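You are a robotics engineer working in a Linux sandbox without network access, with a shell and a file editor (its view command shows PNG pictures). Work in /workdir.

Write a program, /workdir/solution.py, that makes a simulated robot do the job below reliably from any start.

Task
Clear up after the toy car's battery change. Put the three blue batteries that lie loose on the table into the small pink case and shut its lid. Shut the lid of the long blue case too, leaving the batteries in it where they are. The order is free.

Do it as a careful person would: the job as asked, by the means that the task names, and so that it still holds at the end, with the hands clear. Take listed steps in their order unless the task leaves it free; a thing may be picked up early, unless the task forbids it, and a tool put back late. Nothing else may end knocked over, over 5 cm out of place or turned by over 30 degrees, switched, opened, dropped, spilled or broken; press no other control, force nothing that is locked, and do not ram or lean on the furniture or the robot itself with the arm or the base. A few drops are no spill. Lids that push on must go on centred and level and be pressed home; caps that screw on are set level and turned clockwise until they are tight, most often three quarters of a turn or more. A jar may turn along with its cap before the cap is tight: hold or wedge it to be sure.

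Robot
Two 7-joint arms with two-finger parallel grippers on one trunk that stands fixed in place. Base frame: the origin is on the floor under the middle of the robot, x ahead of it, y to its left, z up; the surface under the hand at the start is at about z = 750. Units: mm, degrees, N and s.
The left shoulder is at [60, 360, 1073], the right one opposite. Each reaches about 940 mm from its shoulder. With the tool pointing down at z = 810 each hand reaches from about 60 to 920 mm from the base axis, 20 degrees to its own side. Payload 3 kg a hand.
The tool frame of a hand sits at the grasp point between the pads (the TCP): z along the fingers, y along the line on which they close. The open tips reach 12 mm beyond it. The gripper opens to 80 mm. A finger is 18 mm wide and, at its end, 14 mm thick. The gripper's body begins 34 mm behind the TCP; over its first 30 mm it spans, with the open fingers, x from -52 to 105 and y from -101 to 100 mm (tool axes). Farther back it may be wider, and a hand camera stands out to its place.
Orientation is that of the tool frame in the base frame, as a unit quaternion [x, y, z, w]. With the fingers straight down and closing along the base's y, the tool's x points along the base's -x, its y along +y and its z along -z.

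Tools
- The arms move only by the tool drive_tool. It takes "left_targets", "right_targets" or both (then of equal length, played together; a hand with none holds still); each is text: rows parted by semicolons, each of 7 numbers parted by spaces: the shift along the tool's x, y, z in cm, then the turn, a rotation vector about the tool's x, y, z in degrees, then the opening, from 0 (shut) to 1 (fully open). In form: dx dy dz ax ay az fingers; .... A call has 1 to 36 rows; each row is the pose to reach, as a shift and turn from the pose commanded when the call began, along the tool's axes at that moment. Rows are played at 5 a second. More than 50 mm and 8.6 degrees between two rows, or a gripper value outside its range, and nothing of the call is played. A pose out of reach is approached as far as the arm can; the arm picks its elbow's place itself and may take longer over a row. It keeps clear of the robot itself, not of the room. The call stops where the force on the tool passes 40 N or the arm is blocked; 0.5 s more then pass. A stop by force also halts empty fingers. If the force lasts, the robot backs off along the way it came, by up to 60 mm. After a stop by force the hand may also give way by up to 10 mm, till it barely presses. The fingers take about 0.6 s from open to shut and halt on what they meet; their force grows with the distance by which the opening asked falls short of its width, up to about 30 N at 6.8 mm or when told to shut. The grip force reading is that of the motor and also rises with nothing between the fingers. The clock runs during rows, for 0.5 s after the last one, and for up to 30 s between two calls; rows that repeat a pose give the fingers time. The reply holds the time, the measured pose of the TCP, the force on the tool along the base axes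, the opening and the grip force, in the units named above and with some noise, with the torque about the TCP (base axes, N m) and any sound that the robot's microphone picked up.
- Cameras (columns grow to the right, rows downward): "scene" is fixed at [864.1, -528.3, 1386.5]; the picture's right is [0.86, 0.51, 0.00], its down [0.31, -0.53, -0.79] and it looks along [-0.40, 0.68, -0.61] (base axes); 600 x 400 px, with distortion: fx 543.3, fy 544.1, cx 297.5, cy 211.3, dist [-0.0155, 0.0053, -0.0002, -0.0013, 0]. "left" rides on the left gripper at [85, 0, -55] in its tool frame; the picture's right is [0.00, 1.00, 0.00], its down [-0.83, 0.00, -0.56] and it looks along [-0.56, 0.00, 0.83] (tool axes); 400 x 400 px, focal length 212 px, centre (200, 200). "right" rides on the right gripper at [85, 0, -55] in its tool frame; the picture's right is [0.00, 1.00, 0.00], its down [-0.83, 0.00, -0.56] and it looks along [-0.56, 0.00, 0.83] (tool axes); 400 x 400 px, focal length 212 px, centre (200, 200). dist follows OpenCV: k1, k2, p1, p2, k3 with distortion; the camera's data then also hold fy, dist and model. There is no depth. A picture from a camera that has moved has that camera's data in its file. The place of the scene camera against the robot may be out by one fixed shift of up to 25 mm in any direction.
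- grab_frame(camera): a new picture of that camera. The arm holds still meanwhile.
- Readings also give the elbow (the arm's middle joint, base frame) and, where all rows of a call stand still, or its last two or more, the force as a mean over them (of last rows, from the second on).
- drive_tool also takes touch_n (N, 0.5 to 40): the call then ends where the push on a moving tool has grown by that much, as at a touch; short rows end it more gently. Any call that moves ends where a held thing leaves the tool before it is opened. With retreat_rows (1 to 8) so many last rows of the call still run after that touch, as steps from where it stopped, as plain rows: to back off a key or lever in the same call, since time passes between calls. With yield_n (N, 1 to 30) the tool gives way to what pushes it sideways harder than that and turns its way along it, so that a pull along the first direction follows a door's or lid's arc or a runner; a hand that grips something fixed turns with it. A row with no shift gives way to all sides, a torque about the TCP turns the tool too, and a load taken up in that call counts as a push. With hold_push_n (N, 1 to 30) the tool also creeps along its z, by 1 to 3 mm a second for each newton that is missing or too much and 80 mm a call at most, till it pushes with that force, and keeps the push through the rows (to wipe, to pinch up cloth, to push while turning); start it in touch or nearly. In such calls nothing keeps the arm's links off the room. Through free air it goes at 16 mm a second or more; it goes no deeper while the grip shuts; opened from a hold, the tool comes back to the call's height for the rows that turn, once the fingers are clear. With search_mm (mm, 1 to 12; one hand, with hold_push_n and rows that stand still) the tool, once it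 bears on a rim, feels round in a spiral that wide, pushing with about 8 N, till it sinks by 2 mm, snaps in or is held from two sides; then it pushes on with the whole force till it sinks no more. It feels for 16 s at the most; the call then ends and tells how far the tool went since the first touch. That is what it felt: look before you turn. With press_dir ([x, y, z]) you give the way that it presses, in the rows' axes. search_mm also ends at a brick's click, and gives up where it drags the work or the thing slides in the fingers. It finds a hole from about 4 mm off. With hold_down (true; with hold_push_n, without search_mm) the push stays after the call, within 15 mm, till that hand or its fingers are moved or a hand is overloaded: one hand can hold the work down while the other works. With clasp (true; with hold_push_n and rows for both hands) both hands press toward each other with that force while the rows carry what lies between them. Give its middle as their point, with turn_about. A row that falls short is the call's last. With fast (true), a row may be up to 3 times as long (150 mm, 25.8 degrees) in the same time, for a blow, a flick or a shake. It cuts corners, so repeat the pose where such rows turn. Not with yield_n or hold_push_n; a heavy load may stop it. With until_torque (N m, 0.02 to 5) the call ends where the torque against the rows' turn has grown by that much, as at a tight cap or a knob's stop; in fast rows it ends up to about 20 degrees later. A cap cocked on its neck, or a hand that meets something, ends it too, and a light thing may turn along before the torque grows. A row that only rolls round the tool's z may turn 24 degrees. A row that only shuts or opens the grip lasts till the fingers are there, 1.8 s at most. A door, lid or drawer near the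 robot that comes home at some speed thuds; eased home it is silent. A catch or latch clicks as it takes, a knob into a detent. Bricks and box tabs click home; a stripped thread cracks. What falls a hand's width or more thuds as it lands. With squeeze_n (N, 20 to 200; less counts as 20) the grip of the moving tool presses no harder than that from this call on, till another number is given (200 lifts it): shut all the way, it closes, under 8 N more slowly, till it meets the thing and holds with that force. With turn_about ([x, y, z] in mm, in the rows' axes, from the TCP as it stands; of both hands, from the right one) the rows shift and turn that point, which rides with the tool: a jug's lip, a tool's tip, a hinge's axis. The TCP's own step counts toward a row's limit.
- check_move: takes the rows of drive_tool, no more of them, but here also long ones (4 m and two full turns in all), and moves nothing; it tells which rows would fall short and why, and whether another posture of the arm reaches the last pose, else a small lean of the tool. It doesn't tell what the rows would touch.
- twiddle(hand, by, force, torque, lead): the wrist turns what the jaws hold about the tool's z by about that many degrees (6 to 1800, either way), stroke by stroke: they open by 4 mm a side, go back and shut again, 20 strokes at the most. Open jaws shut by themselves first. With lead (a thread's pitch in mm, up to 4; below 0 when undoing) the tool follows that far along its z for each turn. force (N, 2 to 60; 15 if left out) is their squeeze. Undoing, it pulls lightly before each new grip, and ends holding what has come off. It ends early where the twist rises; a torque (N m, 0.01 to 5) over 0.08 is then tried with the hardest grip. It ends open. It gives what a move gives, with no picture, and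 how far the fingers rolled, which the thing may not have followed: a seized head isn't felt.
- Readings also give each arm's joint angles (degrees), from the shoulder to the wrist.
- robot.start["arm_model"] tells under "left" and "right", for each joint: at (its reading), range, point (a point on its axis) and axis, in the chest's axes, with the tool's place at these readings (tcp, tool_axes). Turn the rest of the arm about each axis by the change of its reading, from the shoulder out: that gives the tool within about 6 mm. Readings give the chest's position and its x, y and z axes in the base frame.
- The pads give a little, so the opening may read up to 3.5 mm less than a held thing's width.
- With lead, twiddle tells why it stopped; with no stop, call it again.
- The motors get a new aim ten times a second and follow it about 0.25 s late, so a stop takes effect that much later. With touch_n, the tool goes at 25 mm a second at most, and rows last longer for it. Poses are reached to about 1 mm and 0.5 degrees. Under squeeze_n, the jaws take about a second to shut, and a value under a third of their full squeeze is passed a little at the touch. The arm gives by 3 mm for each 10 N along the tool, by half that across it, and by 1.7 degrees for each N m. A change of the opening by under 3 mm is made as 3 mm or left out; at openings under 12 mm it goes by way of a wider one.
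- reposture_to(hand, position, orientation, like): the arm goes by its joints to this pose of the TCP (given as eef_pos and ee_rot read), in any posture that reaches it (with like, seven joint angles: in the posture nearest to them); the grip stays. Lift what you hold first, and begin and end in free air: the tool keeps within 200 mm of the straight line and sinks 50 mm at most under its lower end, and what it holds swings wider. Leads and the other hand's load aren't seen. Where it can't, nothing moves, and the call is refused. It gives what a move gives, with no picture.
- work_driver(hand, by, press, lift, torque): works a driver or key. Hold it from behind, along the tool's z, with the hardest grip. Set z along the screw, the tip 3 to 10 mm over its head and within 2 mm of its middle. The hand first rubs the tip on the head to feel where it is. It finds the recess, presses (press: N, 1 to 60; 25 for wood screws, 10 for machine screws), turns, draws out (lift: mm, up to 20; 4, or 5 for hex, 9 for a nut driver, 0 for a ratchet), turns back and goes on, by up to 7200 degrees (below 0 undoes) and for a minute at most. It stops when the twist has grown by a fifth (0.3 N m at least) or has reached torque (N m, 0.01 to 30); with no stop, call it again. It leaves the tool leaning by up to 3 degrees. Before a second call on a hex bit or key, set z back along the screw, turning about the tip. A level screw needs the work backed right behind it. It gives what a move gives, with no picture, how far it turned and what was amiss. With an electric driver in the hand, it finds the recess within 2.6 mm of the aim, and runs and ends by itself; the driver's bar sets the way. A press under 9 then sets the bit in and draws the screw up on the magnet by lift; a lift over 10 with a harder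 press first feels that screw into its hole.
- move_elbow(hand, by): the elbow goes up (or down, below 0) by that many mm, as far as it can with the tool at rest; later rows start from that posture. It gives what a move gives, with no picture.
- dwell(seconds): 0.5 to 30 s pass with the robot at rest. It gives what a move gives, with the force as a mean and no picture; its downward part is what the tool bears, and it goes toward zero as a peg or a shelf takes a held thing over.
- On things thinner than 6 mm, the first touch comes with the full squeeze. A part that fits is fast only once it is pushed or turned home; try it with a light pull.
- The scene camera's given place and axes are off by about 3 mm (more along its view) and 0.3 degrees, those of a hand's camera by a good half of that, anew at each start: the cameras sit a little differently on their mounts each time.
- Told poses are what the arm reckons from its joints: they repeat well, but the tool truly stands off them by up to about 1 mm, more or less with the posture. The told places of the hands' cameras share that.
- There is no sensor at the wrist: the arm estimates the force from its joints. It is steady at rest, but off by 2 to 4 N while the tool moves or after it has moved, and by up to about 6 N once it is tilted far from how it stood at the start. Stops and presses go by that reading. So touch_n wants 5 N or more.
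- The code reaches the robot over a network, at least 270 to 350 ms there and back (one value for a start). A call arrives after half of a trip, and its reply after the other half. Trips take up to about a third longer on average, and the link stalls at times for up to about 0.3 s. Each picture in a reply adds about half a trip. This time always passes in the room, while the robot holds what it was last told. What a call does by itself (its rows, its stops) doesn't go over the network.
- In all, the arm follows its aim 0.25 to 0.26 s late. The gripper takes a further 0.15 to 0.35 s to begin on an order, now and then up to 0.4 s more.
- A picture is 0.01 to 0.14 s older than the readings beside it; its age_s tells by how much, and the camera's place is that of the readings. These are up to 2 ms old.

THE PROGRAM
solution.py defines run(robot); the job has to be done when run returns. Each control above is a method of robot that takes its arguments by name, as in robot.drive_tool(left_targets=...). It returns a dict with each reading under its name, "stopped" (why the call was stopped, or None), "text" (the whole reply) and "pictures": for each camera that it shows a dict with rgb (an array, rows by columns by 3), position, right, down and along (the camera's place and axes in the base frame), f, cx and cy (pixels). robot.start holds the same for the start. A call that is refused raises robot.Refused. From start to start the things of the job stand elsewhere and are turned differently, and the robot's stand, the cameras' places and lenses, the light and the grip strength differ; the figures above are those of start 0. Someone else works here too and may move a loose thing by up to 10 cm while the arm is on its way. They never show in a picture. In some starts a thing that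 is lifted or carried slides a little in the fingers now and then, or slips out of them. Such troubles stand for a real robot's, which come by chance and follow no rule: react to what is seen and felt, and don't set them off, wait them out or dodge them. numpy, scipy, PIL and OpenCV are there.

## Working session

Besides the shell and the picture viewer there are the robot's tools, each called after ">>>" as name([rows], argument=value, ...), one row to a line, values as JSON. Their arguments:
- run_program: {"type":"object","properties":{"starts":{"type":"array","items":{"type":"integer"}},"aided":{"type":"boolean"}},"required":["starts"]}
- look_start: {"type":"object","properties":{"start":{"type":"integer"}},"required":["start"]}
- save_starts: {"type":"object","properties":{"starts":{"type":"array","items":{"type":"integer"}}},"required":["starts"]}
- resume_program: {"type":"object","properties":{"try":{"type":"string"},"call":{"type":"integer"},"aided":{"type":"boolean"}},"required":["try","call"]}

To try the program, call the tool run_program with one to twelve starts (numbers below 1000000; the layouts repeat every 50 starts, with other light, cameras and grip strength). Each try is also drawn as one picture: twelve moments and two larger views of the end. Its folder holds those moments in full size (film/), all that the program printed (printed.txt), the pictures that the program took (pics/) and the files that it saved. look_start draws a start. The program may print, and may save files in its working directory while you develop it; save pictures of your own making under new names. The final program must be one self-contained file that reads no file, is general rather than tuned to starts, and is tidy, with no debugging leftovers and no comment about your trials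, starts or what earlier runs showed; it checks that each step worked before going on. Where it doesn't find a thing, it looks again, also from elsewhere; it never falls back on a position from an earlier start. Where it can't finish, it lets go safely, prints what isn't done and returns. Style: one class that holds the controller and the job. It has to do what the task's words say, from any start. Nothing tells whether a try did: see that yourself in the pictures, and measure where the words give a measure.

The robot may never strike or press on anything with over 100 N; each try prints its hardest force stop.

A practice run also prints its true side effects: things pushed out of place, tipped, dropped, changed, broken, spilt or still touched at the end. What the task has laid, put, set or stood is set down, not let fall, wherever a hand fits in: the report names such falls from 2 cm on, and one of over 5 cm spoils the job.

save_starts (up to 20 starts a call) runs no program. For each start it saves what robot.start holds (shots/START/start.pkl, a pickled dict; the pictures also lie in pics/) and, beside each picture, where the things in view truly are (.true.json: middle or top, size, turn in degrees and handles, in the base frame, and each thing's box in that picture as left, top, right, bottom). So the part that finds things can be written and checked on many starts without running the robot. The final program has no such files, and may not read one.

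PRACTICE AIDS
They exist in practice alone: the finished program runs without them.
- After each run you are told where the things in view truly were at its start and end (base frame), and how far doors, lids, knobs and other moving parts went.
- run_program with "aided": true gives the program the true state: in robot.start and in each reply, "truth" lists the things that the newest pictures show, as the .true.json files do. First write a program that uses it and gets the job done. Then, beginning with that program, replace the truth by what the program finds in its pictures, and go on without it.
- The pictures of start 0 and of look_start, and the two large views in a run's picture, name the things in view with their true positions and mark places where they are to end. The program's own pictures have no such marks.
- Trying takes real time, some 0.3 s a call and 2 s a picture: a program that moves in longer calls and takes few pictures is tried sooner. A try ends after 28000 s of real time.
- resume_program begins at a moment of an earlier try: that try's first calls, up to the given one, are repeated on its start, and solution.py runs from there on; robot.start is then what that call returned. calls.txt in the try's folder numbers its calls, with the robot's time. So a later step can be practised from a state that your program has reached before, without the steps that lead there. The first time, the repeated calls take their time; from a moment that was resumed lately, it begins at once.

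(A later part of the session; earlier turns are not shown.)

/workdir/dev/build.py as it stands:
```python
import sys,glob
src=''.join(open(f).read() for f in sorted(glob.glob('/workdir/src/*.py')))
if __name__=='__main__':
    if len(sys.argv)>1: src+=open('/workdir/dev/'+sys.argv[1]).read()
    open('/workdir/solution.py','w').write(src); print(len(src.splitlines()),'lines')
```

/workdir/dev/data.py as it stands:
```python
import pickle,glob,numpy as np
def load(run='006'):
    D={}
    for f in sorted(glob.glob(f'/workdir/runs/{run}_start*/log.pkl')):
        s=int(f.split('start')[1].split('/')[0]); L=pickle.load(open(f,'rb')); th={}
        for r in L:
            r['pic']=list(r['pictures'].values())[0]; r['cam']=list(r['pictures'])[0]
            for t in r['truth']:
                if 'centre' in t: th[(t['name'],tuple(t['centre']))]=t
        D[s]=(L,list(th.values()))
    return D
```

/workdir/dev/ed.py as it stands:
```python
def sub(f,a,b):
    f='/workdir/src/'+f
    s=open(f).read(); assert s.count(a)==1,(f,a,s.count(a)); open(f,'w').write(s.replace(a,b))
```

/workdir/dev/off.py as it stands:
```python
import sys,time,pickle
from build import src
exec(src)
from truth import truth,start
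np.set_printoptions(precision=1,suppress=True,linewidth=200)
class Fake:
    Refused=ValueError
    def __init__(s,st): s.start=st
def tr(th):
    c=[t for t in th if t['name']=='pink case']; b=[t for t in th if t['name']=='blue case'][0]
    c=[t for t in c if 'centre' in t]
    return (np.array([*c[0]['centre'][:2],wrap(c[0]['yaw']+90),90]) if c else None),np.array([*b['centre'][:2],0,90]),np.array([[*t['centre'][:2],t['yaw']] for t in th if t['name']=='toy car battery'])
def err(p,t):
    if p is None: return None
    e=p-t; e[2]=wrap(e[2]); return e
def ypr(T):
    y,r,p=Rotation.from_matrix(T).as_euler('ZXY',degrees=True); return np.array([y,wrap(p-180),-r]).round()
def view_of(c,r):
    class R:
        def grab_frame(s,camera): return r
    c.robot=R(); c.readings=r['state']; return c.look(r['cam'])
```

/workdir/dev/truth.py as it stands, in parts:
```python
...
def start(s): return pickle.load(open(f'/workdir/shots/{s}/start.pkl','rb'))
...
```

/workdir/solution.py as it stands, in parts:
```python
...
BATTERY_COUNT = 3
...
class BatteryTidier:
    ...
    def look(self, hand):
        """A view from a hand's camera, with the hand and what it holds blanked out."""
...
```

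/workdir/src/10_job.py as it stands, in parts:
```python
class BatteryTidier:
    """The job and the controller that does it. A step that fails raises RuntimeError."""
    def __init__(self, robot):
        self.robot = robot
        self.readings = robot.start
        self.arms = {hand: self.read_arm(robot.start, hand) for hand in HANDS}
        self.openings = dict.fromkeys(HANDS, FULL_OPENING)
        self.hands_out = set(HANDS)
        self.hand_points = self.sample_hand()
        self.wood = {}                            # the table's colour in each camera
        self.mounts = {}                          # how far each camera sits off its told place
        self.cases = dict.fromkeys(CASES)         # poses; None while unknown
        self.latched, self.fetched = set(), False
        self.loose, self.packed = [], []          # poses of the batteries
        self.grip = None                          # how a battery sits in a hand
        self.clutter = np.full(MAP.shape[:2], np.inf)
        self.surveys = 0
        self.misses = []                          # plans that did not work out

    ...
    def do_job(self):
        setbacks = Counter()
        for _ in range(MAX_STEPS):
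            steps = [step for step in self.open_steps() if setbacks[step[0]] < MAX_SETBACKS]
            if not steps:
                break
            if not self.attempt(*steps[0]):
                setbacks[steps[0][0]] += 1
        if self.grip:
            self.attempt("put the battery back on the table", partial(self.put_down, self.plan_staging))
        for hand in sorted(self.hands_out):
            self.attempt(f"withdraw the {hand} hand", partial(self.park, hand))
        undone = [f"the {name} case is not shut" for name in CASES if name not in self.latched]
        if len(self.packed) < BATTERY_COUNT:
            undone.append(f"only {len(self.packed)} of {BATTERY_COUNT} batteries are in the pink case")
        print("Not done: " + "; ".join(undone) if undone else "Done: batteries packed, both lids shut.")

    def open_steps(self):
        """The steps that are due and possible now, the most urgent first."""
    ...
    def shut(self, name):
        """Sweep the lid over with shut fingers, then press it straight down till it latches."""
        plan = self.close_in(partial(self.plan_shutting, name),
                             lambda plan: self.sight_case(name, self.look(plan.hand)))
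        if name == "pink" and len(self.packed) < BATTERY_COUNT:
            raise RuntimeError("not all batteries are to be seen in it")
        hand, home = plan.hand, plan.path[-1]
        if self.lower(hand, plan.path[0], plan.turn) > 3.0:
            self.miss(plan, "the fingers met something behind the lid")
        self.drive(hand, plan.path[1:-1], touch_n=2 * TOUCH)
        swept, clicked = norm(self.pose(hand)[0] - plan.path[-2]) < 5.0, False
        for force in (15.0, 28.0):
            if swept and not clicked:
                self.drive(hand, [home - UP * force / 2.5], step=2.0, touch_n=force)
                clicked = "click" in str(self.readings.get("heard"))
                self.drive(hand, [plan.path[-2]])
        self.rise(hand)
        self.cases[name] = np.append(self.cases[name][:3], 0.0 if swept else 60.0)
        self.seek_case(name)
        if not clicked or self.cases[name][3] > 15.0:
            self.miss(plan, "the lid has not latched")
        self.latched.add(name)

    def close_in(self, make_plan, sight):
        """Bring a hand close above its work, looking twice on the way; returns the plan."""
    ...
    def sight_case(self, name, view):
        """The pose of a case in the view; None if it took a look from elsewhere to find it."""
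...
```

>>> run_program(starts=[24,18,29,14,12,4], aided=true)

```text
start 24: the program ran to its end; ended at 0 s after 0 calls; force stops 0; side effects: none; picture: runs/010_start24/film.png
truly, at the start (base frame, mm): toy car battery middle [500.0, 143.0, 757.0], turned 73.0 degrees; pink case top [815.0, 61.0, 754.0], turned 65.0 degrees; toy car battery middle [565.0, 149.0, 757.0], turned -104.0 degrees; toy car battery middle [628.0, 340.0, 757.0], turned -1.0 degrees; pink case lid middle [770.0, 82.0, 818.0], turned to 90.0 degrees (shut 0.0, open 95.0); blue case lid middle [613.0, -200.0, 808.0], turned to 90.0 degrees (shut 0.0, open 95.0); new battery middle [583.0, -142.0, 761.0], turned 94.0 degrees; blue case middle [570.0, -200.0, 760.0], turned -90.0 degrees; new battery middle [566.0, -136.0, 761.0], turned -91.0 degrees; new battery middle [550.0, -134.0, 761.0], turned -88.0 degrees; rear wheel pair middle [844.0, -305.0, 764.0], turned to -0.0 degrees (shut 0.0, open 360.0); radio car middle [899.0, -305.0, 778.0], turned -90.0 degrees; plush bee middle [767.0, 417.0, 778.0]; remote control middle [662.0, 540.0, 763.0], turned -86.0 degrees; reverse button middle [697.0, 533.0, 777.0], slid to -0.0 (shut 0.0, open 2.0); pink case middle [815.0, 61.0, 761.0], turned 65.0 degrees
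truly, at the end (base frame, mm): toy car battery middle [500.0, 143.0, 757.0], turned 73.0 degrees; pink case top [815.0, 61.0, 754.0], turned 65.0 degrees; toy car battery middle [565.0, 149.0, 757.0], turned -104.0 degrees; toy car battery middle [628.0, 340.0, 757.0], turned -1.0 degrees; pink case lid middle [770.0, 82.0, 818.0], turned to 90.0 degrees (shut 0.0, open 95.0); blue case lid middle [613.0, -200.0, 808.0], turned to 90.0 degrees (shut 0.0, open 95.0); new battery middle [583.0, -142.0, 761.0], turned 94.0 degrees; blue case middle [570.0, -200.0, 760.0], turned -90.0 degrees; new battery middle [566.0, -136.0, 761.0], turned -91.0 degrees; new battery middle [550.0, -134.0, 761.0], turned -88.0 degrees; rear wheel pair middle [844.0, -305.0, 764.0], turned to -0.0 degrees (shut 0.0, open 360.0); radio car middle [899.0, -305.0, 778.0], turned -90.0 degrees; plush bee middle [767.0, 417.0, 778.0]; remote control middle [662.0, 540.0, 763.0], turned -86.0 degrees; reverse button middle [697.0, 533.0, 777.0], slid to -0.0 (shut 0.0, open 2.0); pink case middle [815.0, 61.0, 761.0], turned 65.0 degrees
truly, parts that move: pink case lid turns from 0 (shut) to 95 (open) degrees: 90 at the start, 90 to 90 on the way, 90 at the end; blue case lid turns from 0 (shut) to 95 (open) degrees: 90 at the start, 90 to 90 on the way, 90 at the end; rear wheel pair turns from 0 (shut) to 360 (open) degrees: -0 at the start, -0 to -0 on the way, -0 at the end; reverse button slides from 0 (shut) to 2 (open) mm: -0 at the start, -0 to -0 on the way, -0 at the end
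Traceback (most recent call last):
  File "solution.py", line 1207, in run
    try: d.do_job()
         ~~~~~~~~^^
  File "solution.py", line 142, in do_job
    steps = [step for step in self.open_steps() if setbacks[step[0]] < MAX_SETBACKS]
                              ~~~~~~~~~~~~~~~^^
  File "solution.py", line 172, in open_steps
    all_in = not lacking or (self.laid >= BATTERY_COUNT and not self.loose)
                             ^^^^^^^^^
AttributeError: 'Dev' object has no attribute 'laid'

start 18: the program ran to its end; ended at 0 s after 0 calls; force stops 0; side effects: none; picture: runs/010_start18/film.png
truly, at the start (base frame, mm): toy car battery middle [721.0, 115.0, 757.0], turned -133.0 degrees; pink case top [833.0, -21.0, 754.0], turned 23.0 degrees; toy car battery middle [610.0, 186.0, 757.0], turned -25.0 degrees; toy car battery middle [691.0, 187.0, 757.0], turned -174.0 degrees; pink case lid middle [813.0, 25.0, 818.0], turned to 90.0 degrees (shut 0.0, open 95.0); blue case lid middle [663.0, -250.0, 808.0], turned to 90.0 degrees (shut 0.0, open 95.0); blue case middle [620.0, -250.0, 760.0], turned -90.0 degrees; new battery middle [600.0, -184.0, 761.0], turned -88.0 degrees; new battery middle [616.0, -186.0, 761.0], turned -91.0 degrees; new battery middle [633.0, -192.0, 761.0], turned 94.0 degrees; rear wheel pair middle [894.0, -367.0, 764.0], turned to -0.0 degrees (shut 0.0, open 360.0)
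truly, at the end (base frame, mm): toy car battery middle [721.0, 115.0, 757.0], turned -133.0 degrees; pink case top [833.0, -21.0, 754.0], turned 23.0 degrees; toy car battery middle [610.0, 186.0, 757.0], turned -25.0 degrees; toy car battery middle [691.0, 187.0, 757.0], turned -174.0 degrees; pink case lid middle [813.0, 25.0, 818.0], turned to 90.0 degrees (shut 0.0, open 95.0); blue case lid middle [663.0, -250.0, 808.0], turned to 90.0 degrees (shut 0.0, open 95.0); blue case middle [620.0, -250.0, 760.0], turned -90.0 degrees; new battery middle [600.0, -184.0, 761.0], turned -88.0 degrees; new battery middle [616.0, -186.0, 761.0], turned -91.0 degrees; new battery middle [633.0, -192.0, 761.0], turned 94.0 degrees; rear wheel pair middle [894.0, -367.0, 764.0], turned to -0.0 degrees (shut 0.0, open 360.0)
truly, parts that move: pink case lid turns from 0 (shut) to 95 (open) degrees: 90 at the start, 90 to 90 on the way, 90 at the end; blue case lid turns from 0 (shut) to 95 (open) degrees: 90 at the start, 90 to 90 on the way, 90 at the end; rear wheel pair turns from 0 (shut) to 360 (open) degrees: -0 at the start, -0 to -0 on the way, -0 at the end
Traceback (most recent call last):
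  File "solution.py", line 1207, in run
    try: d.do_job()
         ~~~~~~~~^^
  File "solution.py", line 142, in do_job
    steps = [step for step in self.open_steps() if setbacks[step[0]] < MAX_SETBACKS]
                              ~~~~~~~~~~~~~~~^^
  File "solution.py", line 172, in open_steps
    all_in = not lacking or (self.laid >= BATTERY_COUNT and not self.loose)
                             ^^^^^^^^^
AttributeError: 'Dev' object has no attribute 'laid'

start 29: the program ran to its end; ended at 0 s after 0 calls; force stops 0; side effects: none; picture: runs/010_start29/film.png
truly, at the start (base frame, mm): toy car battery middle [733.0, 264.0, 757.0], turned 168.0 degrees; pink case top [805.0, -31.0, 754.0], turned -102.0 degrees; toy car battery middle [595.0, 274.0, 757.0], turned -58.0 degrees; toy car battery middle [666.0, 284.0, 757.0], turned 1.0 degrees; pink case lid middle [854.0, -41.0, 818.0], turned to 90.0 degrees (shut 0.0, open 95.0); blue case lid middle [663.0, -250.0, 808.0], turned to 90.0 degrees (shut 0.0, open 95.0); new battery middle [633.0, -192.0, 761.0], turned 94.0 degrees; blue case middle [620.0, -250.0, 760.0], turned -90.0 degrees; new battery middle [616.0, -186.0, 761.0], turned -91.0 degrees; new battery middle [600.0, -184.0, 761.0], turned -88.0 degrees; pink case middle [805.0, -31.0, 761.0], turned -102.0 degrees; plush bee middle [817.0, 367.0, 778.0]; rear wheel pair middle [894.0, -391.0, 764.0], turned to -0.0 degrees (shut 0.0, open 360.0); radio car middle [949.0, -391.0, 778.0], turned -90.0 degrees; reverse button middle [747.0, 483.0, 777.0], slid to -0.0 (shut 0.0, open 2.0); remote control middle [712.0, 490.0, 763.0], turned -86.0 degrees
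truly, at the end (base frame, mm): toy car battery middle [733.0, 264.0, 757.0], turned 168.0 degrees; pink case top [805.0, -31.0, 754.0], turned -102.0 degrees; toy car battery middle [595.0, 274.0, 757.0], turned -58.0 degrees; toy car battery middle [666.0, 284.0, 757.0], turned 1.0 degrees; pink case lid middle [854.0, -41.0, 818.0], turned to 90.0 degrees (shut 0.0, open 95.0); blue case lid middle [663.0, -250.0, 808.0], turned to 90.0 degrees (shut 0.0, open 95.0); new battery middle [633.0, -192.0, 761.0], turned 94.0 degrees; blue case middle [620.0, -250.0, 760.0], turned -90.0 degrees; new battery middle [616.0, -186.0, 761.0], turned -91.0 degrees; new battery middle [600.0, -184.0, 761.0], turned -88.0 degrees; pink case middle [805.0, -31.0, 761.0], turned -102.0 degrees; plush bee middle [817.0, 367.0, 778.0]; rear wheel pair middle [894.0, -391.0, 764.0], turned to -0.0 degrees (shut 0.0, open 360.0); radio car middle [949.0, -391.0, 778.0], turned -90.0 degrees; reverse button middle [747.0, 483.0, 777.0], slid to -0.0 (shut 0.0, open 2.0); remote control middle [712.0, 490.0, 763.0], turned -86.0 degrees
truly, parts that move: pink case lid turns from 0 (shut) to 95 (open) degrees: 90 at the start, 90 to 90 on the way, 90 at the end; blue case lid turns from 0 (shut) to 95 (open) degrees: 90 at the start, 90 to 90 on the way, 90 at the end; rear wheel pair turns from 0 (shut) to 360 (open) degrees: -0 at the start, -0 to -0 on the way, -0 at the end; reverse button slides from 0 (shut) to 2 (open) mm: -0 at the start, -0 to -0 on the way, -0 at the end
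Traceback (most recent call last):
  File "solution.py", line 1207, in run
    try: d.do_job()
         ~~~~~~~~^^
  File "solution.py", line 142, in do_job
    steps = [step for step in self.open_steps() if setbacks[step[0]] < MAX_SETBACKS]
                              ~~~~~~~~~~~~~~~^^
  File "solution.py", line 172, in open_steps
    all_in = not lacking or (self.laid >= BATTERY_COUNT and not self.loose)
                             ^^^^^^^^^
AttributeError: 'Dev' object has no attribute 'laid'

start 14: the program ran to its end; ended at 0 s after 0 calls; force stops 0; side effects: none; picture: runs/010_start14/film.png
truly, at the start (base frame, mm): toy car battery middle [763.0, 135.0, 757.0], turned 18.0 degrees; pink case top [749.0, 26.0, 754.0], turned 56.0 degrees; toy car battery middle [734.0, 234.0, 757.0], turned -7.0 degrees; toy car battery middle [520.0, 274.0, 757.0], turned 94.0 degrees; pink case lid middle [707.0, 54.0, 818.0], turned to 90.0 degrees (shut 0.0, open 95.0); blue case lid middle [663.0, -250.0, 808.0], turned to 90.0 degrees (shut 0.0, open 95.0); new battery middle [600.0, -184.0, 761.0], turned -88.0 degrees; new battery middle [616.0, -186.0, 761.0], turned -91.0 degrees; new battery middle [633.0, -192.0, 761.0], turned 94.0 degrees; blue case middle [620.0, -250.0, 760.0], turned -90.0 degrees; radio car middle [836.0, -320.0, 778.0], turned -90.0 degrees; pink case middle [749.0, 26.0, 761.0], turned 56.0 degrees; front wheel pair middle [893.0, -320.0, 764.0], turned to -0.0 degrees (shut 0.0, open 360.0); plush bee middle [817.0, 367.0, 778.0]
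truly, at the end (base frame, mm): toy car battery middle [763.0, 135.0, 757.0], turned 18.0 degrees; pink case top [749.0, 26.0, 754.0], turned 56.0 degrees; toy car battery middle [734.0, 234.0, 757.0], turned -7.0 degrees; toy car battery middle [520.0, 274.0, 757.0], turned 94.0 degrees; pink case lid middle [707.0, 54.0, 818.0], turned to 90.0 degrees (shut 0.0, open 95.0); blue case lid middle [663.0, -250.0, 808.0], turned to 90.0 degrees (shut 0.0, open 95.0); new battery middle [600.0, -184.0, 761.0], turned -88.0 degrees; new battery middle [616.0, -186.0, 761.0], turned -91.0 degrees; new battery middle [633.0, -192.0, 761.0], turned 94.0 degrees; blue case middle [620.0, -250.0, 760.0], turned -90.0 degrees; radio car middle [836.0, -320.0, 778.0], turned -90.0 degrees; pink case middle [749.0, 26.0, 761.0], turned 56.0 degrees; front wheel pair middle [893.0, -320.0, 764.0], turned to -0.0 degrees (shut 0.0, open 360.0); plush bee middle [817.0, 367.0, 778.0]
truly, parts that move: pink case lid turns from 0 (shut) to 95 (open) degrees: 90 at the start, 90 to 90 on the way, 90 at the end; blue case lid turns from 0 (shut) to 95 (open) degrees: 90 at the start, 90 to 90 on the way, 90 at the end; front wheel pair turns from 0 (shut) to 360 (open) degrees: -0 at the start, -0 to -0 on the way, -0 at the end
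Traceback (most recent call last):
  File "solution.py", line 1207, in run
    try: d.do_job()
         ~~~~~~~~^^
  File "solution.py", line 142, in do_job
    steps = [step for step in self.open_steps() if setbacks[step[0]] < MAX_SETBACKS]
                              ~~~~~~~~~~~~~~~^^
  File "solution.py", line 172, in open_steps
    all_in = not lacking or (self.laid >= BATTERY_COUNT and not self.loose)
                             ^^^^^^^^^
AttributeError: 'Dev' object has no attribute 'laid'

start 12: the program ran to its end; ended at 0 s after 0 calls; force stops 0; side effects: none; picture: runs/010_start12/film.png
truly, at the start (base frame, mm): toy car battery middle [778.0, 230.0, 757.0], turned 136.0 degrees; pink case top [648.0, 3.0, 754.0], turned 157.0 degrees; toy car battery middle [704.0, 146.0, 757.0], turned 70.0 degrees; toy car battery middle [502.0, 194.0, 757.0], turned 11.0 degrees; pink case lid middle [629.0, -43.0, 818.0], turned to 90.0 degrees (shut 0.0, open 95.0); blue case lid middle [513.0, -200.0, 808.0], turned to 90.0 degrees (shut 0.0, open 95.0); blue case middle [470.0, -200.0, 760.0], turned -90.0 degrees; new battery middle [483.0, -142.0, 761.0], turned 94.0 degrees; rear wheel pair middle [792.0, -270.0, 764.0], turned to -0.0 degrees (shut 0.0, open 360.0); new battery middle [466.0, -136.0, 761.0], turned -91.0 degrees; new battery middle [450.0, -134.0, 761.0], turned -88.0 degrees; notebook middle [580.0, -530.0, 756.0], turned -6.0 degrees; radio car middle [847.0, -270.0, 778.0], turned -90.0 degrees; test button middle [798.0, -448.0, 773.0], slid to -0.0 (shut 0.0, open 3.0); battery tester middle [810.0, -450.0, 764.0], turned -102.0 degrees; plush bee middle [667.0, 417.0, 778.0]
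truly, at the end (base frame, mm): toy car battery middle [778.0, 230.0, 757.0], turned 136.0 degrees; pink case top [648.0, 3.0, 754.0], turned 157.0 degrees; toy car battery middle [704.0, 146.0, 757.0], turned 70.0 degrees; toy car battery middle [502.0, 194.0, 757.0], turned 11.0 degrees; pink case lid middle [629.0, -43.0, 818.0], turned to 90.0 degrees (shut 0.0, open 95.0); blue case lid middle [513.0, -200.0, 808.0], turned to 90.0 degrees (shut 0.0, open 95.0); blue case middle [470.0, -200.0, 760.0], turned -90.0 degrees; new battery middle [483.0, -142.0, 761.0], turned 94.0 degrees; rear wheel pair middle [792.0, -270.0, 764.0], turned to -0.0 degrees (shut 0.0, open 360.0); new battery middle [466.0, -136.0, 761.0], turned -91.0 degrees; new battery middle [450.0, -134.0, 761.0], turned -88.0 degrees; notebook middle [580.0, -530.0, 756.0], turned -6.0 degrees; radio car middle [847.0, -270.0, 778.0], turned -90.0 degrees; test button middle [798.0, -448.0, 773.0], slid to -0.0 (shut 0.0, open 3.0); battery tester middle [810.0, -450.0, 764.0], turned -102.0 degrees; plush bee middle [667.0, 417.0, 778.0]
truly, parts that move: pink case lid turns from 0 (shut) to 95 (open) degrees: 90 at the start, 90 to 90 on the way, 90 at the end; blue case lid turns from 0 (shut) to 95 (open) degrees: 90 at the start, 90 to 90 on the way, 90 at the end; rear wheel pair turns from 0 (shut) to 360 (open) degrees: -0 at the start, -0 to -0 on the way, -0 at the end; test button slides from 0 (shut) to 3 (open) mm: -0 at the start, -0 to -0 on the way, -0 at the end
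Traceback (most recent call last):
  File "solution.py", line 1207, in run
    try: d.do_job()
         ~~~~~~~~^^
  File "solution.py", line 142, in do_job
    steps = [step for step in self.open_steps() if setbacks[step[0]] < MAX_SETBACKS]
                              ~~~~~~~~~~~~~~~^^
  File "solution.py", line 172, in open_steps
    all_in = not lacking or (self.laid >= BATTERY_COUNT and not self.loose)
                             ^^^^^^^^^
AttributeError: 'Dev' object has no attribute 'laid'

start 4: the program ran to its end; ended at 0 s after 0 calls; force stops 0; side effects: none; picture: runs/010_start4/film.png
truly, at the start (base frame, mm): toy car battery middle [680.0, -71.0, 757.0], turned 156.0 degrees; pink case top [498.0, 122.0, 754.0], turned 105.0 degrees; toy car battery middle [870.0, 140.0, 757.0], turned 70.0 degrees; toy car battery middle [666.0, 225.0, 757.0], turned -26.0 degrees; pink case lid middle [450.0, 109.0, 818.0], turned to 90.0 degrees (shut 0.0, open 95.0); blue case lid middle [663.0, -300.0, 808.0], turned to 90.0 degrees (shut 0.0, open 95.0); reverse button middle [747.0, 433.0, 777.0], slid to -0.0 (shut 0.0, open 2.0); remote control middle [712.0, 440.0, 763.0], turned -86.0 degrees; forward button middle [745.0, 450.0, 777.0], slid to -0.0 (shut 0.0, open 2.0); plush bee middle [817.0, 317.0, 778.0]; new battery middle [600.0, -234.0, 761.0], turned -88.0 degrees; new battery middle [616.0, -236.0, 761.0], turned -91.0 degrees; pink case middle [498.0, 122.0, 761.0], turned 105.0 degrees; new battery middle [633.0, -242.0, 761.0], turned 94.0 degrees; blue case middle [620.0, -300.0, 760.0], turned -90.0 degrees; plastic pot plant middle [714.0, 534.0, 823.0], turned -90.0 degrees
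truly, at the end (base frame, mm): toy car battery middle [680.0, -71.0, 757.0], turned 156.0 degrees; pink case top [498.0, 122.0, 754.0], turned 105.0 degrees; toy car battery middle [870.0, 140.0, 757.0], turned 70.0 degrees; toy car battery middle [666.0, 225.0, 757.0], turned -26.0 degrees; pink case lid middle [450.0, 109.0, 818.0], turned to 90.0 degrees (shut 0.0, open 95.0); blue case lid middle [663.0, -300.0, 808.0], turned to 90.0 degrees (shut 0.0, open 95.0); reverse button middle [747.0, 433.0, 777.0], slid to -0.0 (shut 0.0, open 2.0); remote control middle [712.0, 440.0, 763.0], turned -86.0 degrees; forward button middle [745.0, 450.0, 777.0], slid to -0.0 (shut 0.0, open 2.0); plush bee middle [817.0, 317.0, 778.0]; new battery middle [600.0, -234.0, 761.0], turned -88.0 degrees; new battery middle [616.0, -236.0, 761.0], turned -91.0 degrees; pink case middle [498.0, 122.0, 761.0], turned 105.0 degrees; new battery middle [633.0, -242.0, 761.0], turned 94.0 degrees; blue case middle [620.0, -300.0, 760.0], turned -90.0 degrees; plastic pot plant middle [714.0, 534.0, 823.0], turned -90.0 degrees
truly, parts that move: pink case lid turns from 0 (shut) to 95 (open) degrees: 90 at the start, 90 to 90 on the way, 90 at the end; blue case lid turns from 0 (shut) to 95 (open) degrees: 90 at the start, 90 to 90 on the way, 90 at the end; reverse button slides from 0 (shut) to 2 (open) mm: -0 at the start, -0 to -0 on the way, -0 at the end; forward button slides from 0 (shut) to 2 (open) mm: -0 at the start, -0 to -0 on the way, -0 at the end
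Traceback (most recent call last):
  File "solution.py", line 1207, in run
    try: d.do_job()
         ~~~~~~~~^^
  File "solution.py", line 142, in do_job
    steps = [step for step in self.open_steps() if setbacks[step[0]] < MAX_SETBACKS]
                              ~~~~~~~~~~~~~~~^^
  File "solution.py", line 172, in open_steps
    all_in = not lacking or (self.laid >= BATTERY_COUNT and not self.loose)
                             ^^^^^^^^^
AttributeError: 'Dev' object has no attribute 'laid'
```

```bash
cd /workdir/dev; python - <<'E'
from ed import sub
sub('10_job.py','''        self.grip = None                          # how''','''        self.laid = 0                             # how often one was let go in the pink case
        self.grip = None                          # how''')
sub('10_job.py','''        plan = self.close_in(partial(self.plan_shutting, name),
                             lambda plan: self.sight_case(name, self.look(plan.hand)))
        if name == "pink" and len(self.packed) < BATTERY_COUNT:
            raise RuntimeError("not all batteries are to be seen in it")
''','''        count = min(len(self.packed), BATTERY_COUNT)
        plan = self.close_in(partial(self.plan_shutting, name),
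                             lambda plan: self.sight_case(name, self.look(plan.hand)))
        if name == "pink" and len(self.packed) < count:
            raise RuntimeError("a battery is no longer to be seen in it")
''')
sub('10_job.py','''f"only {len(self.packed)} of {BATTERY_COUNT} batteries are in the pink case"''','''f"only {len(self.packed)} of {BATTERY_COUNT} batteries were seen in the pink case"''')
E
python build.py tail.py; python -m pyflakes ../solution.py 2>&1 | head; python - <<'E'
from off import *
c=BatteryTidier(Fake(start(0))); print([s[0] for s in c.open_steps()])
E
OMP_NUM_THREADS=1 timeout 300 python tplan.py 24 2>&1 | cut -c1-200
```

```text
1211 lines
python3.13: No module named pyflakes
['find the things']
24 Br(0,0)0.3 FETCH20.0l(0,0)0.6[-34.9 -19.5 -22.    0. ] |gr(-10,0)0.5s0 pr(-10,18)7.6u7 d4 |gr(-10,0)0.1s0 pr(-10,24)7.2u7 d6 |gl(-10,0)3.4s0 pl(-5,24)8.4u-17 d5 |Pl(-20,0)1.2 t71
```

>>> run_program(starts=[24,18,29,14,12,4], aided=true)

```text
start 24: the program ran to its end; ended at 311 s after 99 calls; force stops 0; side effects: none; picture: runs/011_start24/film.png
truly, at the start (base frame, mm): toy car battery middle [500.0, 143.0, 757.0], turned 73.0 degrees; pink case top [815.0, 61.0, 754.0], turned 65.0 degrees; toy car battery middle [565.0, 149.0, 757.0], turned -104.0 degrees; toy car battery middle [628.0, 340.0, 757.0], turned -1.0 degrees; pink case lid middle [770.0, 82.0, 818.0], turned to 90.0 degrees (shut 0.0, open 95.0); blue case lid middle [613.0, -200.0, 808.0], turned to 90.0 degrees (shut 0.0, open 95.0); new battery middle [583.0, -142.0, 761.0], turned 94.0 degrees; blue case middle [570.0, -200.0, 760.0], turned -90.0 degrees; new battery middle [566.0, -136.0, 761.0], turned -91.0 degrees; new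 battery middle [550.0, -134.0, 761.0], turned -88.0 degrees; rear wheel pair middle [844.0, -305.0, 764.0], turned to -0.0 degrees (shut 0.0, open 360.0); radio car middle [899.0, -305.0, 778.0], turned -90.0 degrees; plush bee middle [767.0, 417.0, 778.0]; remote control middle [662.0, 540.0, 763.0], turned -86.0 degrees; reverse button middle [697.0, 533.0, 777.0], slid to -0.0 (shut 0.0, open 2.0); pink case middle [815.0, 61.0, 761.0], turned 65.0 degrees
truly, at the end (base frame, mm): toy car battery middle [818.0, 57.0, 761.0], turned 130.0 degrees; pink case top [786.0, 36.0, 754.0], turned 43.0 degrees; toy car battery middle [796.0, 36.0, 761.0], turned -47.0 degrees; toy car battery middle [773.0, 14.0, 761.0], turned -40.0 degrees; pink case lid middle [786.0, 35.0, 777.0], turned to -0.0 degrees (shut 0.0, open 95.0); blue case lid middle [569.0, -200.0, 775.0], turned to -0.0 degrees (shut 0.0, open 95.0)
truly, parts that move: pink case lid turns from 0 (shut) to 95 (open) degrees: 90 at the start, -0 to 96 on the way, -0 at the end; blue case lid turns from 0 (shut) to 95 (open) degrees: 90 at the start, -0 to 90 on the way, -0 at the end; rear wheel pair turns from 0 (shut) to 360 (open) degrees: -0 at the start, -0 to -0 on the way, -0 at the end; reverse button slides from 0 (shut) to 2 (open) mm: -0 at the start, -0 to -0 on the way, -0 at the end; forward button slides from 0 (shut) to 2 (open) mm: -0 at the start, -0 to -0 on the way, -0 at the end; front wheel pair turns from 0 (shut) to 360 (open) degrees: -0 at the start, -0 to -0 on the way, -0 at the end; test button slides from 0 (shut) to 3 (open) mm: -0 at the start, -0 to -0 on the way, -0 at the end; clear case lid turns from 0 (shut) to 95 (open) degrees: -0 at the start, -0 to -0 on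 the way, -0 at the end
Done: batteries packed, both lids shut.

start 18: the program ran to its end; ended at 292 s after 97 calls; force stops 0; side effects: none; picture: runs/011_start18/film.png
truly, at the start (base frame, mm): toy car battery middle [721.0, 115.0, 757.0], turned -133.0 degrees; pink case top [833.0, -21.0, 754.0], turned 23.0 degrees; toy car battery middle [610.0, 186.0, 757.0], turned -25.0 degrees; toy car battery middle [691.0, 187.0, 757.0], turned -174.0 degrees; pink case lid middle [813.0, 25.0, 818.0], turned to 90.0 degrees (shut 0.0, open 95.0); blue case lid middle [663.0, -250.0, 808.0], turned to 90.0 degrees (shut 0.0, open 95.0); blue case middle [620.0, -250.0, 760.0], turned -90.0 degrees; new battery middle [600.0, -184.0, 761.0], turned -88.0 degrees; new battery middle [616.0, -186.0, 761.0], turned -91.0 degrees; new battery middle [633.0, -192.0, 761.0], turned 94.0 degrees; rear wheel pair middle [894.0, -367.0, 764.0], turned to -0.0 degrees (shut 0.0, open 360.0)
truly, at the end (base frame, mm): toy car battery middle [772.0, -41.0, 761.0], turned -89.0 degrees; pink case top [797.0, -42.0, 754.0], turned 1.0 degrees; toy car battery middle [838.0, -52.0, 761.0], turned 79.0 degrees; toy car battery middle [823.0, -43.0, 761.0], turned -99.0 degrees; pink case lid middle [797.0, -43.0, 777.0], turned to -0.0 degrees (shut 0.0, open 95.0); blue case lid middle [619.0, -250.0, 775.0], turned to -0.0 degrees (shut 0.0, open 95.0)
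truly, parts that move: pink case lid turns from 0 (shut) to 95 (open) degrees: 90 at the start, -0 to 94.9 on the way, -0 at the end; blue case lid turns from 0 (shut) to 95 (open) degrees: 90 at the start, -0 to 90 on the way, -0 at the end; rear wheel pair turns from 0 (shut) to 360 (open) degrees: -0 at the start, -0 to -0 on the way, -0 at the end; forward button slides from 0 (shut) to 2 (open) mm: -0 at the start, -0 to -0 on the way, -0 at the end; front wheel pair turns from 0 (shut) to 360 (open) degrees: -0 at the start, -0 to -0 on the way, -0 at the end; test button slides from 0 (shut) to 3 (open) mm: -0 at the start, -0 to -0 on the way, -0 at the end; reverse button slides from 0 (shut) to 2 (open) mm: -0 at the start, -0 to -0 on the way, -0 at the end; clear case lid turns from 0 (shut) to 95 (open) degrees: -0 at the start, -0 to -0 on the way, -0 at the end
Done: batteries packed, both lids shut.

start 29: the program ran to its end; ended at 208 s after 75 calls; force stops 0; side effects: none; picture: runs/011_start29/film.png
truly, at the start (base frame, mm): toy car battery middle [733.0, 264.0, 757.0], turned 168.0 degrees; pink case top [805.0, -31.0, 754.0], turned -102.0 degrees; toy car battery middle [595.0, 274.0, 757.0], turned -58.0 degrees; toy car battery middle [666.0, 284.0, 757.0], turned 1.0 degrees; pink case lid middle [854.0, -41.0, 818.0], turned to 90.0 degrees (shut 0.0, open 95.0); blue case lid middle [663.0, -250.0, 808.0], turned to 90.0 degrees (shut 0.0, open 95.0); new battery middle [633.0, -192.0, 761.0], turned 94.0 degrees; blue case middle [620.0, -250.0, 760.0], turned -90.0 degrees; new battery middle [616.0, -186.0, 761.0], turned -91.0 degrees; new battery middle [600.0, -184.0, 761.0], turned -88.0 degrees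; pink case middle [805.0, -31.0, 761.0], turned -102.0 degrees; plush bee middle [817.0, 367.0, 778.0]; rear wheel pair middle [894.0, -391.0, 764.0], turned to -0.0 degrees (shut 0.0, open 360.0); radio car middle [949.0, -391.0, 778.0], turned -90.0 degrees; reverse button middle [747.0, 483.0, 777.0], slid to -0.0 (shut 0.0, open 2.0); remote control middle [712.0, 490.0, 763.0], turned -86.0 degrees
truly, at the end (base frame, mm): toy car battery middle [806.0, -3.0, 761.0], turned 169.0 degrees; pink case top [805.0, -31.0, 754.0], turned -102.0 degrees; toy car battery middle [794.0, -58.0, 761.0], turned -11.0 degrees; toy car battery middle [791.0, -74.0, 761.0], turned 171.0 degrees; pink case lid middle [854.0, -42.0, 818.0], turned to 90.0 degrees (shut 0.0, open 95.0); blue case lid middle [620.0, -250.0, 775.0], turned to -0.0 degrees (shut 0.0, open 95.0)
truly, parts that move: pink case lid turns from 0 (shut) to 95 (open) degrees: 90 at the start, 90 to 90 on the way, 90 at the end; blue case lid turns from 0 (shut) to 95 (open) degrees: 90 at the start, -0 to 90 on the way, -0 at the end; rear wheel pair turns from 0 (shut) to 360 (open) degrees: -0 at the start, -0 to -0 on the way, -0 at the end; reverse button slides from 0 (shut) to 2 (open) mm: -0 at the start, -0 to -0 on the way, -0 at the end; forward button slides from 0 (shut) to 2 (open) mm: -0 at the start, -0 to -0 on the way, -0 at the end; front wheel pair turns from 0 (shut) to 360 (open) degrees: -0 at the start, -0 to -0 on the way, -0 at the end; test button slides from 0 (shut) to 3 (open) mm: -0 at the start, -0 to -0 on the way, -0 at the end; clear case lid turns from 0 (shut) to 95 (open) degrees: -0 at the start, -0 to -0 on the way, -0 at the end
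Could not shut the pink case: its lid cannot be reached
Could not shut the pink case: its lid cannot be reached
Could not shut the pink case: its lid cannot be reached
Could not shut the pink case: its lid cannot be reached
Could not shut the pink case: its lid cannot be reached
Not done: the pink case is not shut

start 14: the program ran to its end; ended at 284 s after 92 calls; force stops 0; side effects: none; picture: runs/011_start14/film.png
truly, at the start (base frame, mm): toy car battery middle [763.0, 135.0, 757.0], turned 18.0 degrees; pink case top [749.0, 26.0, 754.0], turned 56.0 degrees; toy car battery middle [734.0, 234.0, 757.0], turned -7.0 degrees; toy car battery middle [520.0, 274.0, 757.0], turned 94.0 degrees; pink case lid middle [707.0, 54.0, 818.0], turned to 90.0 degrees (shut 0.0, open 95.0); blue case lid middle [663.0, -250.0, 808.0], turned to 90.0 degrees (shut 0.0, open 95.0); new battery middle [600.0, -184.0, 761.0], turned -88.0 degrees; new battery middle [616.0, -186.0, 761.0], turned -91.0 degrees; new battery middle [633.0, -192.0, 761.0], turned 94.0 degrees; blue case middle [620.0, -250.0, 760.0], turned -90.0 degrees; radio car middle [836.0, -320.0, 778.0], turned -90.0 degrees; pink case middle [749.0, 26.0, 761.0], turned 56.0 degrees; front wheel pair middle [893.0, -320.0, 764.0], turned to -0.0 degrees (shut 0.0, open 360.0); plush bee middle [817.0, 367.0, 778.0]
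truly, at the end (base frame, mm): toy car battery middle [742.0, 2.0, 761.0], turned -35.0 degrees; pink case top [750.0, 27.0, 754.0], turned 56.0 degrees; toy car battery middle [760.0, 32.0, 761.0], turned 146.0 degrees; toy car battery middle [779.0, 62.0, 761.0], turned 147.0 degrees; pink case lid middle [751.0, 26.0, 777.0], turned to -0.0 degrees (shut 0.0, open 95.0); blue case lid middle [619.0, -250.0, 775.0], turned to -0.0 degrees (shut 0.0, open 95.0)
truly, parts that move: pink case lid turns from 0 (shut) to 95 (open) degrees: 90 at the start, -0 to 91.1 on the way, -0 at the end; blue case lid turns from 0 (shut) to 95 (open) degrees: 90 at the start, -0 to 90 on the way, -0 at the end; front wheel pair turns from 0 (shut) to 360 (open) degrees: -0 at the start, -0 to -0 on the way, -0 at the end; forward button slides from 0 (shut) to 2 (open) mm: -0 at the start, -0 to -0 on the way, -0 at the end; rear wheel pair turns from 0 (shut) to 360 (open) degrees: -0 at the start, -0 to -0 on the way, -0 at the end; reverse button slides from 0 (shut) to 2 (open) mm: -0 at the start, -0 to -0 on the way, -0 at the end; clear case lid turns from 0 (shut) to 95 (open) degrees: -0 at the start, -0 to -0 on the way, -0 at the end
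Could not put the battery down: the battery or a finger came to rest too high
Done: batteries packed, both lids shut.

start 12: the program ran to its end; ended at 227 s after 86 calls; force stops 0; side effects: none; picture: runs/011_start12/film.png
truly, at the start (base frame, mm): toy car battery middle [778.0, 230.0, 757.0], turned 136.0 degrees; pink case top [648.0, 3.0, 754.0], turned 157.0 degrees; toy car battery middle [704.0, 146.0, 757.0], turned 70.0 degrees; toy car battery middle [502.0, 194.0, 757.0], turned 11.0 degrees; pink case lid middle [629.0, -43.0, 818.0], turned to 90.0 degrees (shut 0.0, open 95.0); blue case lid middle [513.0, -200.0, 808.0], turned to 90.0 degrees (shut 0.0, open 95.0); blue case middle [470.0, -200.0, 760.0], turned -90.0 degrees; new battery middle [483.0, -142.0, 761.0], turned 94.0 degrees; rear wheel pair middle [792.0, -270.0, 764.0], turned to -0.0 degrees (shut 0.0, open 360.0); new battery middle [466.0, -136.0, 761.0], turned -91.0 degrees; new battery middle [450.0, -134.0, 761.0], turned -88.0 degrees; notebook middle [580.0, -530.0, 756.0], turned -6.0 degrees; radio car middle [847.0, -270.0, 778.0], turned -90.0 degrees; test button middle [798.0, -448.0, 773.0], slid to -0.0 (shut 0.0, open 3.0); battery tester middle [810.0, -450.0, 764.0], turned -102.0 degrees; plush bee middle [667.0, 417.0, 778.0]
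truly, at the end (base frame, mm): toy car battery middle [691.0, -13.0, 761.0], turned 68.0 degrees; pink case top [650.0, 2.0, 754.0], turned 157.0 degrees; toy car battery middle [629.0, 14.0, 761.0], turned 67.0 degrees; toy car battery middle [659.0, 0.0, 761.0], turned 66.0 degrees; pink case lid middle [650.0, 3.0, 777.0], turned to -0.0 degrees (shut 0.0, open 95.0); blue case lid middle [470.0, -200.0, 775.0], turned to -0.0 degrees (shut 0.0, open 95.0); notebook middle [580.0, -530.0, 756.0], turned -6.0 degrees; plush bee middle [667.0, 417.0, 778.0]
truly, parts that move: pink case lid turns from 0 (shut) to 95 (open) degrees: 90 at the start, -0 to 90 on the way, -0 at the end; blue case lid turns from 0 (shut) to 95 (open) degrees: 90 at the start, -0 to 90 on the way, -0 at the end; rear wheel pair turns from 0 (shut) to 360 (open) degrees: -0 at the start, -0 to -0 on the way, -0 at the end; test button slides from 0 (shut) to 3 (open) mm: -0 at the start, -0 to -0 on the way, -0 at the end; reverse button slides from 0 (shut) to 2 (open) mm: -0 at the start, -0 to -0 on the way, -0 at the end; clear case lid turns from 0 (shut) to 95 (open) degrees: -0 at the start, -0 to -0 on the way, -0 at the end; front wheel pair turns from 0 (shut) to 360 (open) degrees: -0 at the start, -0 to -0 on the way, -0 at the end
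Done: batteries packed, both lids shut.

start 4: the program ran to its end; ended at 278 s after 104 calls; force stops 0; side effects: none; picture: runs/011_start4/film.png
truly, at the start (base frame, mm): toy car battery middle [680.0, -71.0, 757.0], turned 156.0 degrees; pink case top [498.0, 122.0, 754.0], turned 105.0 degrees; toy car battery middle [870.0, 140.0, 757.0], turned 70.0 degrees; toy car battery middle [666.0, 225.0, 757.0], turned -26.0 degrees; pink case lid middle [450.0, 109.0, 818.0], turned to 90.0 degrees (shut 0.0, open 95.0); blue case lid middle [663.0, -300.0, 808.0], turned to 90.0 degrees (shut 0.0, open 95.0); reverse button middle [747.0, 433.0, 777.0], slid to -0.0 (shut 0.0, open 2.0); remote control middle [712.0, 440.0, 763.0], turned -86.0 degrees; forward button middle [745.0, 450.0, 777.0], slid to -0.0 (shut 0.0, open 2.0); plush bee middle [817.0, 317.0, 778.0]; new battery middle [600.0, -234.0, 761.0], turned -88.0 degrees; new battery middle [616.0, -236.0, 761.0], turned -91.0 degrees; pink case middle [498.0, 122.0, 761.0], turned 105.0 degrees; new battery middle [633.0, -242.0, 761.0], turned 94.0 degrees; blue case middle [620.0, -300.0, 760.0], turned -90.0 degrees; plastic pot plant middle [714.0, 534.0, 823.0], turned -90.0 degrees
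truly, at the end (base frame, mm): toy car battery middle [486.0, 166.0, 761.0], turned -164.0 degrees; pink case top [499.0, 122.0, 754.0], turned 105.0 degrees; toy car battery middle [507.0, 101.0, 761.0], turned -164.0 degrees; toy car battery middle [488.0, 150.0, 761.0], turned -161.0 degrees; pink case lid middle [500.0, 123.0, 777.0], turned to -0.0 degrees (shut 0.0, open 95.0); blue case lid middle [619.0, -300.0, 775.0], turned to -0.0 degrees (shut 0.0, open 95.0)
truly, parts that move: pink case lid turns from 0 (shut) to 95 (open) degrees: 90 at the start, -0 to 90 on the way, -0 at the end; blue case lid turns from 0 (shut) to 95 (open) degrees: 90 at the start, -0 to 90 on the way, -0 at the end; reverse button slides from 0 (shut) to 2 (open) mm: -0 at the start, -0 to -0 on the way, -0 at the end; forward button slides from 0 (shut) to 2 (open) mm: -0 at the start, -0 to -0 on the way, -0 at the end; front wheel pair turns from 0 (shut) to 360 (open) degrees: -0 at the start, -0 to -0 on the way, -0 at the end; test button slides from 0 (shut) to 3 (open) mm: -0 at the start, -0 to -0 on the way, -0 at the end; clear case lid turns from 0 (shut) to 95 (open) degrees: -0 at the start, -0 to -0 on the way, -0 at the end
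Done: batteries packed, both lids shut.
```

```bash
cd /workdir/dev; for s in 24 18 29 14 12 4; do echo "-- $s"; W=150 ./lg 011_start$s 'PLAN|STOP|!!' | grep -v '^--' | sed 's/ drive / /; s/cpu.*//'; done | grep -v 'cost 0\.[0-9] ' | head -70; W=230 ./lg 011_start14 '!!' 12 0; cat tplan.py
```

```text
-- 24
#21 r 54.4 [548.5, -200.5, 789.2] [-0 -0 -0] F [0.5, 0.1, 1.5] w 0.0 STOP11
 PLAN right [794.2 34.1 773.2] [133 -10 18] cost 7.2 open 14 drop 4.0 pink 
 PLAN right [773.8 14 774.2] [133 -5 24] cost 6.2 open 14 drop 5.5 pink 
 PLAN left [628.7 340.2 765.2] [176 -10 -0] cost 3.0 open 32 drop 0.0 
 PLAN left [770.8 11.3 773.6] [141 0 12] cost 7.6 open 14 drop 4.1 pink 
 PLAN left [723.4 102.4 847.7] [-47 -20 -0] cost 1.3 open 0 drop 0.0 
-- 18
 PLAN right [812.3 -48.8 772.6] [ 75 -20 6] cost 3.6 open 14 drop 4.2 pink 
 PLAN right [686.9 187 766.2] [ 20 -20 -0] cost 2.2 open 36 drop 0.0 
 PLAN right [779.6 -44.3 772 ] [ 76 -25 -0] cost 2.2 open 14 drop 2.1 pink 
 PLAN right [717.3 113 768.2] [ 71 -10 5] cost 2.9 open 42 drop 0.0 
 PLAN right [770.4 -44.2 774.7] [ 92 -20 -0] cost 1.9 open 14 drop 3.2 pink 
 PLAN left [759.2 53.7 847 ] [-28 -20 0] cost 3.5 open 0 drop 0.0 
-- 29
 PLAN left [667.6 283.9 765.2] [-179 -10 -0] cost 1.2 open 32 drop 0.0 
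 PLAN left [793.4 -52.3 776.2] [-12 -30 -0] cost 3.0 open 14 drop 8.1 pink 
 PLAN left [802 -20.4 776.7] [-12 -30 -0] cost 2.4 open 14 drop 8.1 pink 
 PLAN left [805.4 -6.3 775 ] [-12 -25 -0] cost 2.5 open 14 drop 6.2 pink 
!! shut the pink case RuntimeError('its lid cannot be reached')
!! shut the pink case RuntimeError('its lid cannot be reached')
!! shut the pink case RuntimeError('its lid cannot be reached')
!! shut the pink case RuntimeError('its lid cannot be reached')
!! shut the pink case RuntimeError('its lid cannot be reached')
-- 14
 PLAN right [761.6 29.5 773.2] [146 -10 18] cost 5.8 open 14 drop 3.8 pink 
 PLAN left [730.7 234.4 765.2] [ -7 -10 -0] cost 2.9 open 32 drop 0.0 
 PLAN left [745.7 6.6 771.8] [146 -5 -0] cost 7.5 open 14 drop 2.3 pink 
#54 l 167.0 [745.2, 9.2, 813.9] [147 -5 0] F [-0.5, -1.2, 1.1] w 13.0 STOP4
!! put the battery down RuntimeError('the battery or a finger came to rest too high')
 PLAN left [740.7 1.6 771.8] [147 -5 6] cost 8.1 open 14 drop 2.3 pink 
 PLAN left [764.5 136.2 767.7] [-162 -10 -5] cost 3.8 open 32 drop 0.0 
 PLAN left [740.9 1.7 774.2] [147 -5 12] cost 6.9 open 14 drop 2.1 pink 
-- 12
 PLAN left [668.1 -0.7 771 ] [-113 -15 -0] cost 1.9 open 14 drop 2.1 pink 
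#38 l 97.4 [667.0, -1.2, 770.5] [-113 -15 -0] F [-0.5, -0.7, 0.8] w 12.9 STOP12
 PLAN left [637.6 11.4 771.1] [-113 -15 -0] cost 1.2 open 14 drop 2.3 pink 
 PLAN left [627.6 16.4 772.1] [-113 -20 -0] cost 2.1 open 14 drop 4.2 pink 
#70 l 192.0 [626.9, 15.6, 771.9] [-113 -20 -0] F [-0.6, 0.6, 1.5] w 12.9 STOP12
-- 4
 PLAN right [497.2 146.9 773.2] [-165 -20 -0] cost 1.7 open 14 drop 4.3 pink 
#37 r 95.1 [495.8, 148.0, 774.9] [-164 -20 -0] F [-0.8, 0.3, 2.0] w 12.9 STOP12
 PLAN left [503.5 116.2 770.7] [-165 -15 -0] cost 1.1 open 14 drop 2.1 pink 
 PLAN left [504.5 114.5 776.3] [-165 -20 -0] cost 1.3 open 14 drop 4.4 pink 
#56 l 148.8 [504.4, 114.2, 776.0] [-165 -20 -0] F [-1.5, 1.0, 2.2] w 12.7 STOP12
 PLAN left [867.6 139.3 766.7] [163 30 -0] cost 5.9 open 68 drop 0.0 
#72 l 196.7 [498.2, -78.8, 767.6] [-30 0 0] F [-1.3, 0.1, 1.2] w 49.3 STOP12
 PLAN left [508.4 102.8 772.6] [-165 -20 -0] cost 1.9 open 14 drop 4.1 pink 
#88 l 242.7 [509.0, 102.7, 772.7] [-165 -20 -0] F [-1.5, -0.5, 2.3] w 13.1 STOP12
#50 repos l 157.4 [746.2, 6.5, 939.8] [146 -5 0] F [1.6, 0.0, -1.0] w 13.0 
#51 pic16 left
 grip [0.8 0 8.5] slide [ 0.8 1 -1.1] tilt -6 true [-0.4 0.3 9.9] 4
 refit pink [748.3 28 146.5 90 ] true [749 26 146 90.1] match 0.83
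 loose [762.1 135.3 21.1] packed [763 36 146.8] 0.92/0.97 true [763 135 757 18 0] [745 7 930 146 4] [761 35 761 147 17]
#52 drive l 163.9 [744.2, 9.1, 837.1] [146 -5 -0] F [0.6, -0.2, -1.2] w 13.0 
#53 pic17 left
 grip [0.8 0 8.5] slide [ 0.5 1 -1.3] tilt -5 true [-0.2 0.7 9.1] 4
 refit pink [748.3 27.6 146.7 90 ] true [749 26 146 90.1] match 0.83
 loose [762.1 135.3 21.1] packed [762.8 35.6 147.3] 0.87/0.41 true [763 135 757 18 0] [743 9 828 146 4] [761 35 761 147 17]
#54 drive l 167.0 [745.2, 9.2, 813.9] [147 -5 0] F [-0.5, -1.2, 1.1] w 13.0 STOP4
#55 drive l 169.4 [746.0, 8.7, 939.2] [147 -6 -0] F [0.5, 0.7, -3.3] w 13.0 
!! put the battery down RuntimeError('the battery or a finger came to rest too high')
from off import *
from data import load
import os
if not os.path.exists('lay.pkl'):
    D=load(); lay={}
    for s in range(30):
        P,B,b=tr(D[s][1] if s in D else truth(s))
        if P is not None: lay[s]=(P,B,b)
    pickle.dump(lay,open('lay.pkl','wb'))
lay=pickle.load(open('lay.pkl','rb'))
def sim(P,B,bats,verbose=True):
    c=BatteryTidier(Fake(start(0))); c.cases=dict(pink=P.copy(),blue=B.copy()); c.loose=list(bats); c.hands_out={'right'}
    o=[]; t=time.time(); worst=0
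    def f(tag,p):
        nonlocal worst
        c.hands_out={p.hand}; worst=max(worst,p.cost); y=ypr(p.turn)
        return '%s%s(%d,%d)%.1f'%(tag,p.hand[0],y[1],y[2],p.cost)
    try:
        o.append(f('B',c.plan_shutting('blue'))); c.cases['blue'][3]=0
        for it in range(8):
            if not c.loose: break
            k=c.packing_costs(c.cases['pink']); least=min(k.values())
            if least>HARD_COST and not c.fetched and not c.packed:
                p=c.plan_fetching(); o.append(f('FETCH%.1f'%least,p)+str(p.goal-P)); P=c.cases['pink']=p.goal; c.fetched=True; continue
            if least>=MAX_COST: raise RuntimeError('no pack')
            p=c.plan_pick({h:k[h]-least for h in HANDS}); b=p.anchor; turn=p.turn
            o.append(f('|g' if p.width<20 else '|AX',p)+'s%d'%wrap(ypr(turn)[0]-b[2],180))
            axis = heading(b[2]) @ turn * ([0, 1, 0] if p.width > BATTERY_HALF else [1, 0, 1])
            middle = (lifted(b, 757.) - p.path[0]) @ turn * [1, 0, 1]
            c.grip=SimpleNamespace(hand=p.hand,width=p.width,middle=middle,axis=axis/norm(axis)); c.loose=[x for x in c.loose if x is not b]
            p=c.plan_delivery(); m=p.path[1]+p.turn@middle; q=np.array([m[0],m[1],bearing(p.turn@axis)])
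            if p.case and len(c.packed)==1:
                d=p.path[1]-p.path[0]
                if norm(d)>0:
                    d=d[:2]/norm(d); c.packed[0][:2]+=d*max(0,31-(c.packed[0][:2]-m[:2])@d)
            if p.case: c.packed.append(q); o.append(f('p',p)+'u%d d%d'%((m[:2]-P[:2])@heading(P[2]-90)[:2],p.drop))
            else: c.loose.append(q); o.append(f('STAGE',p))
            c.grip=None
        if c.loose: o.append('LOOP'); worst=99
        o.append(f('|P',c.plan_shutting('pink')))
    except RuntimeError as e: o.append('FAIL '+str(e)); worst=99
    return worst,' '.join(o)+' t%.0f'%(time.time()-t)
if __name__=='__main__':
    for s in map(int,sys.argv[1:]) if sys.argv[1:] else lay: print(s,sim(*lay[s])[1],flush=True)
```

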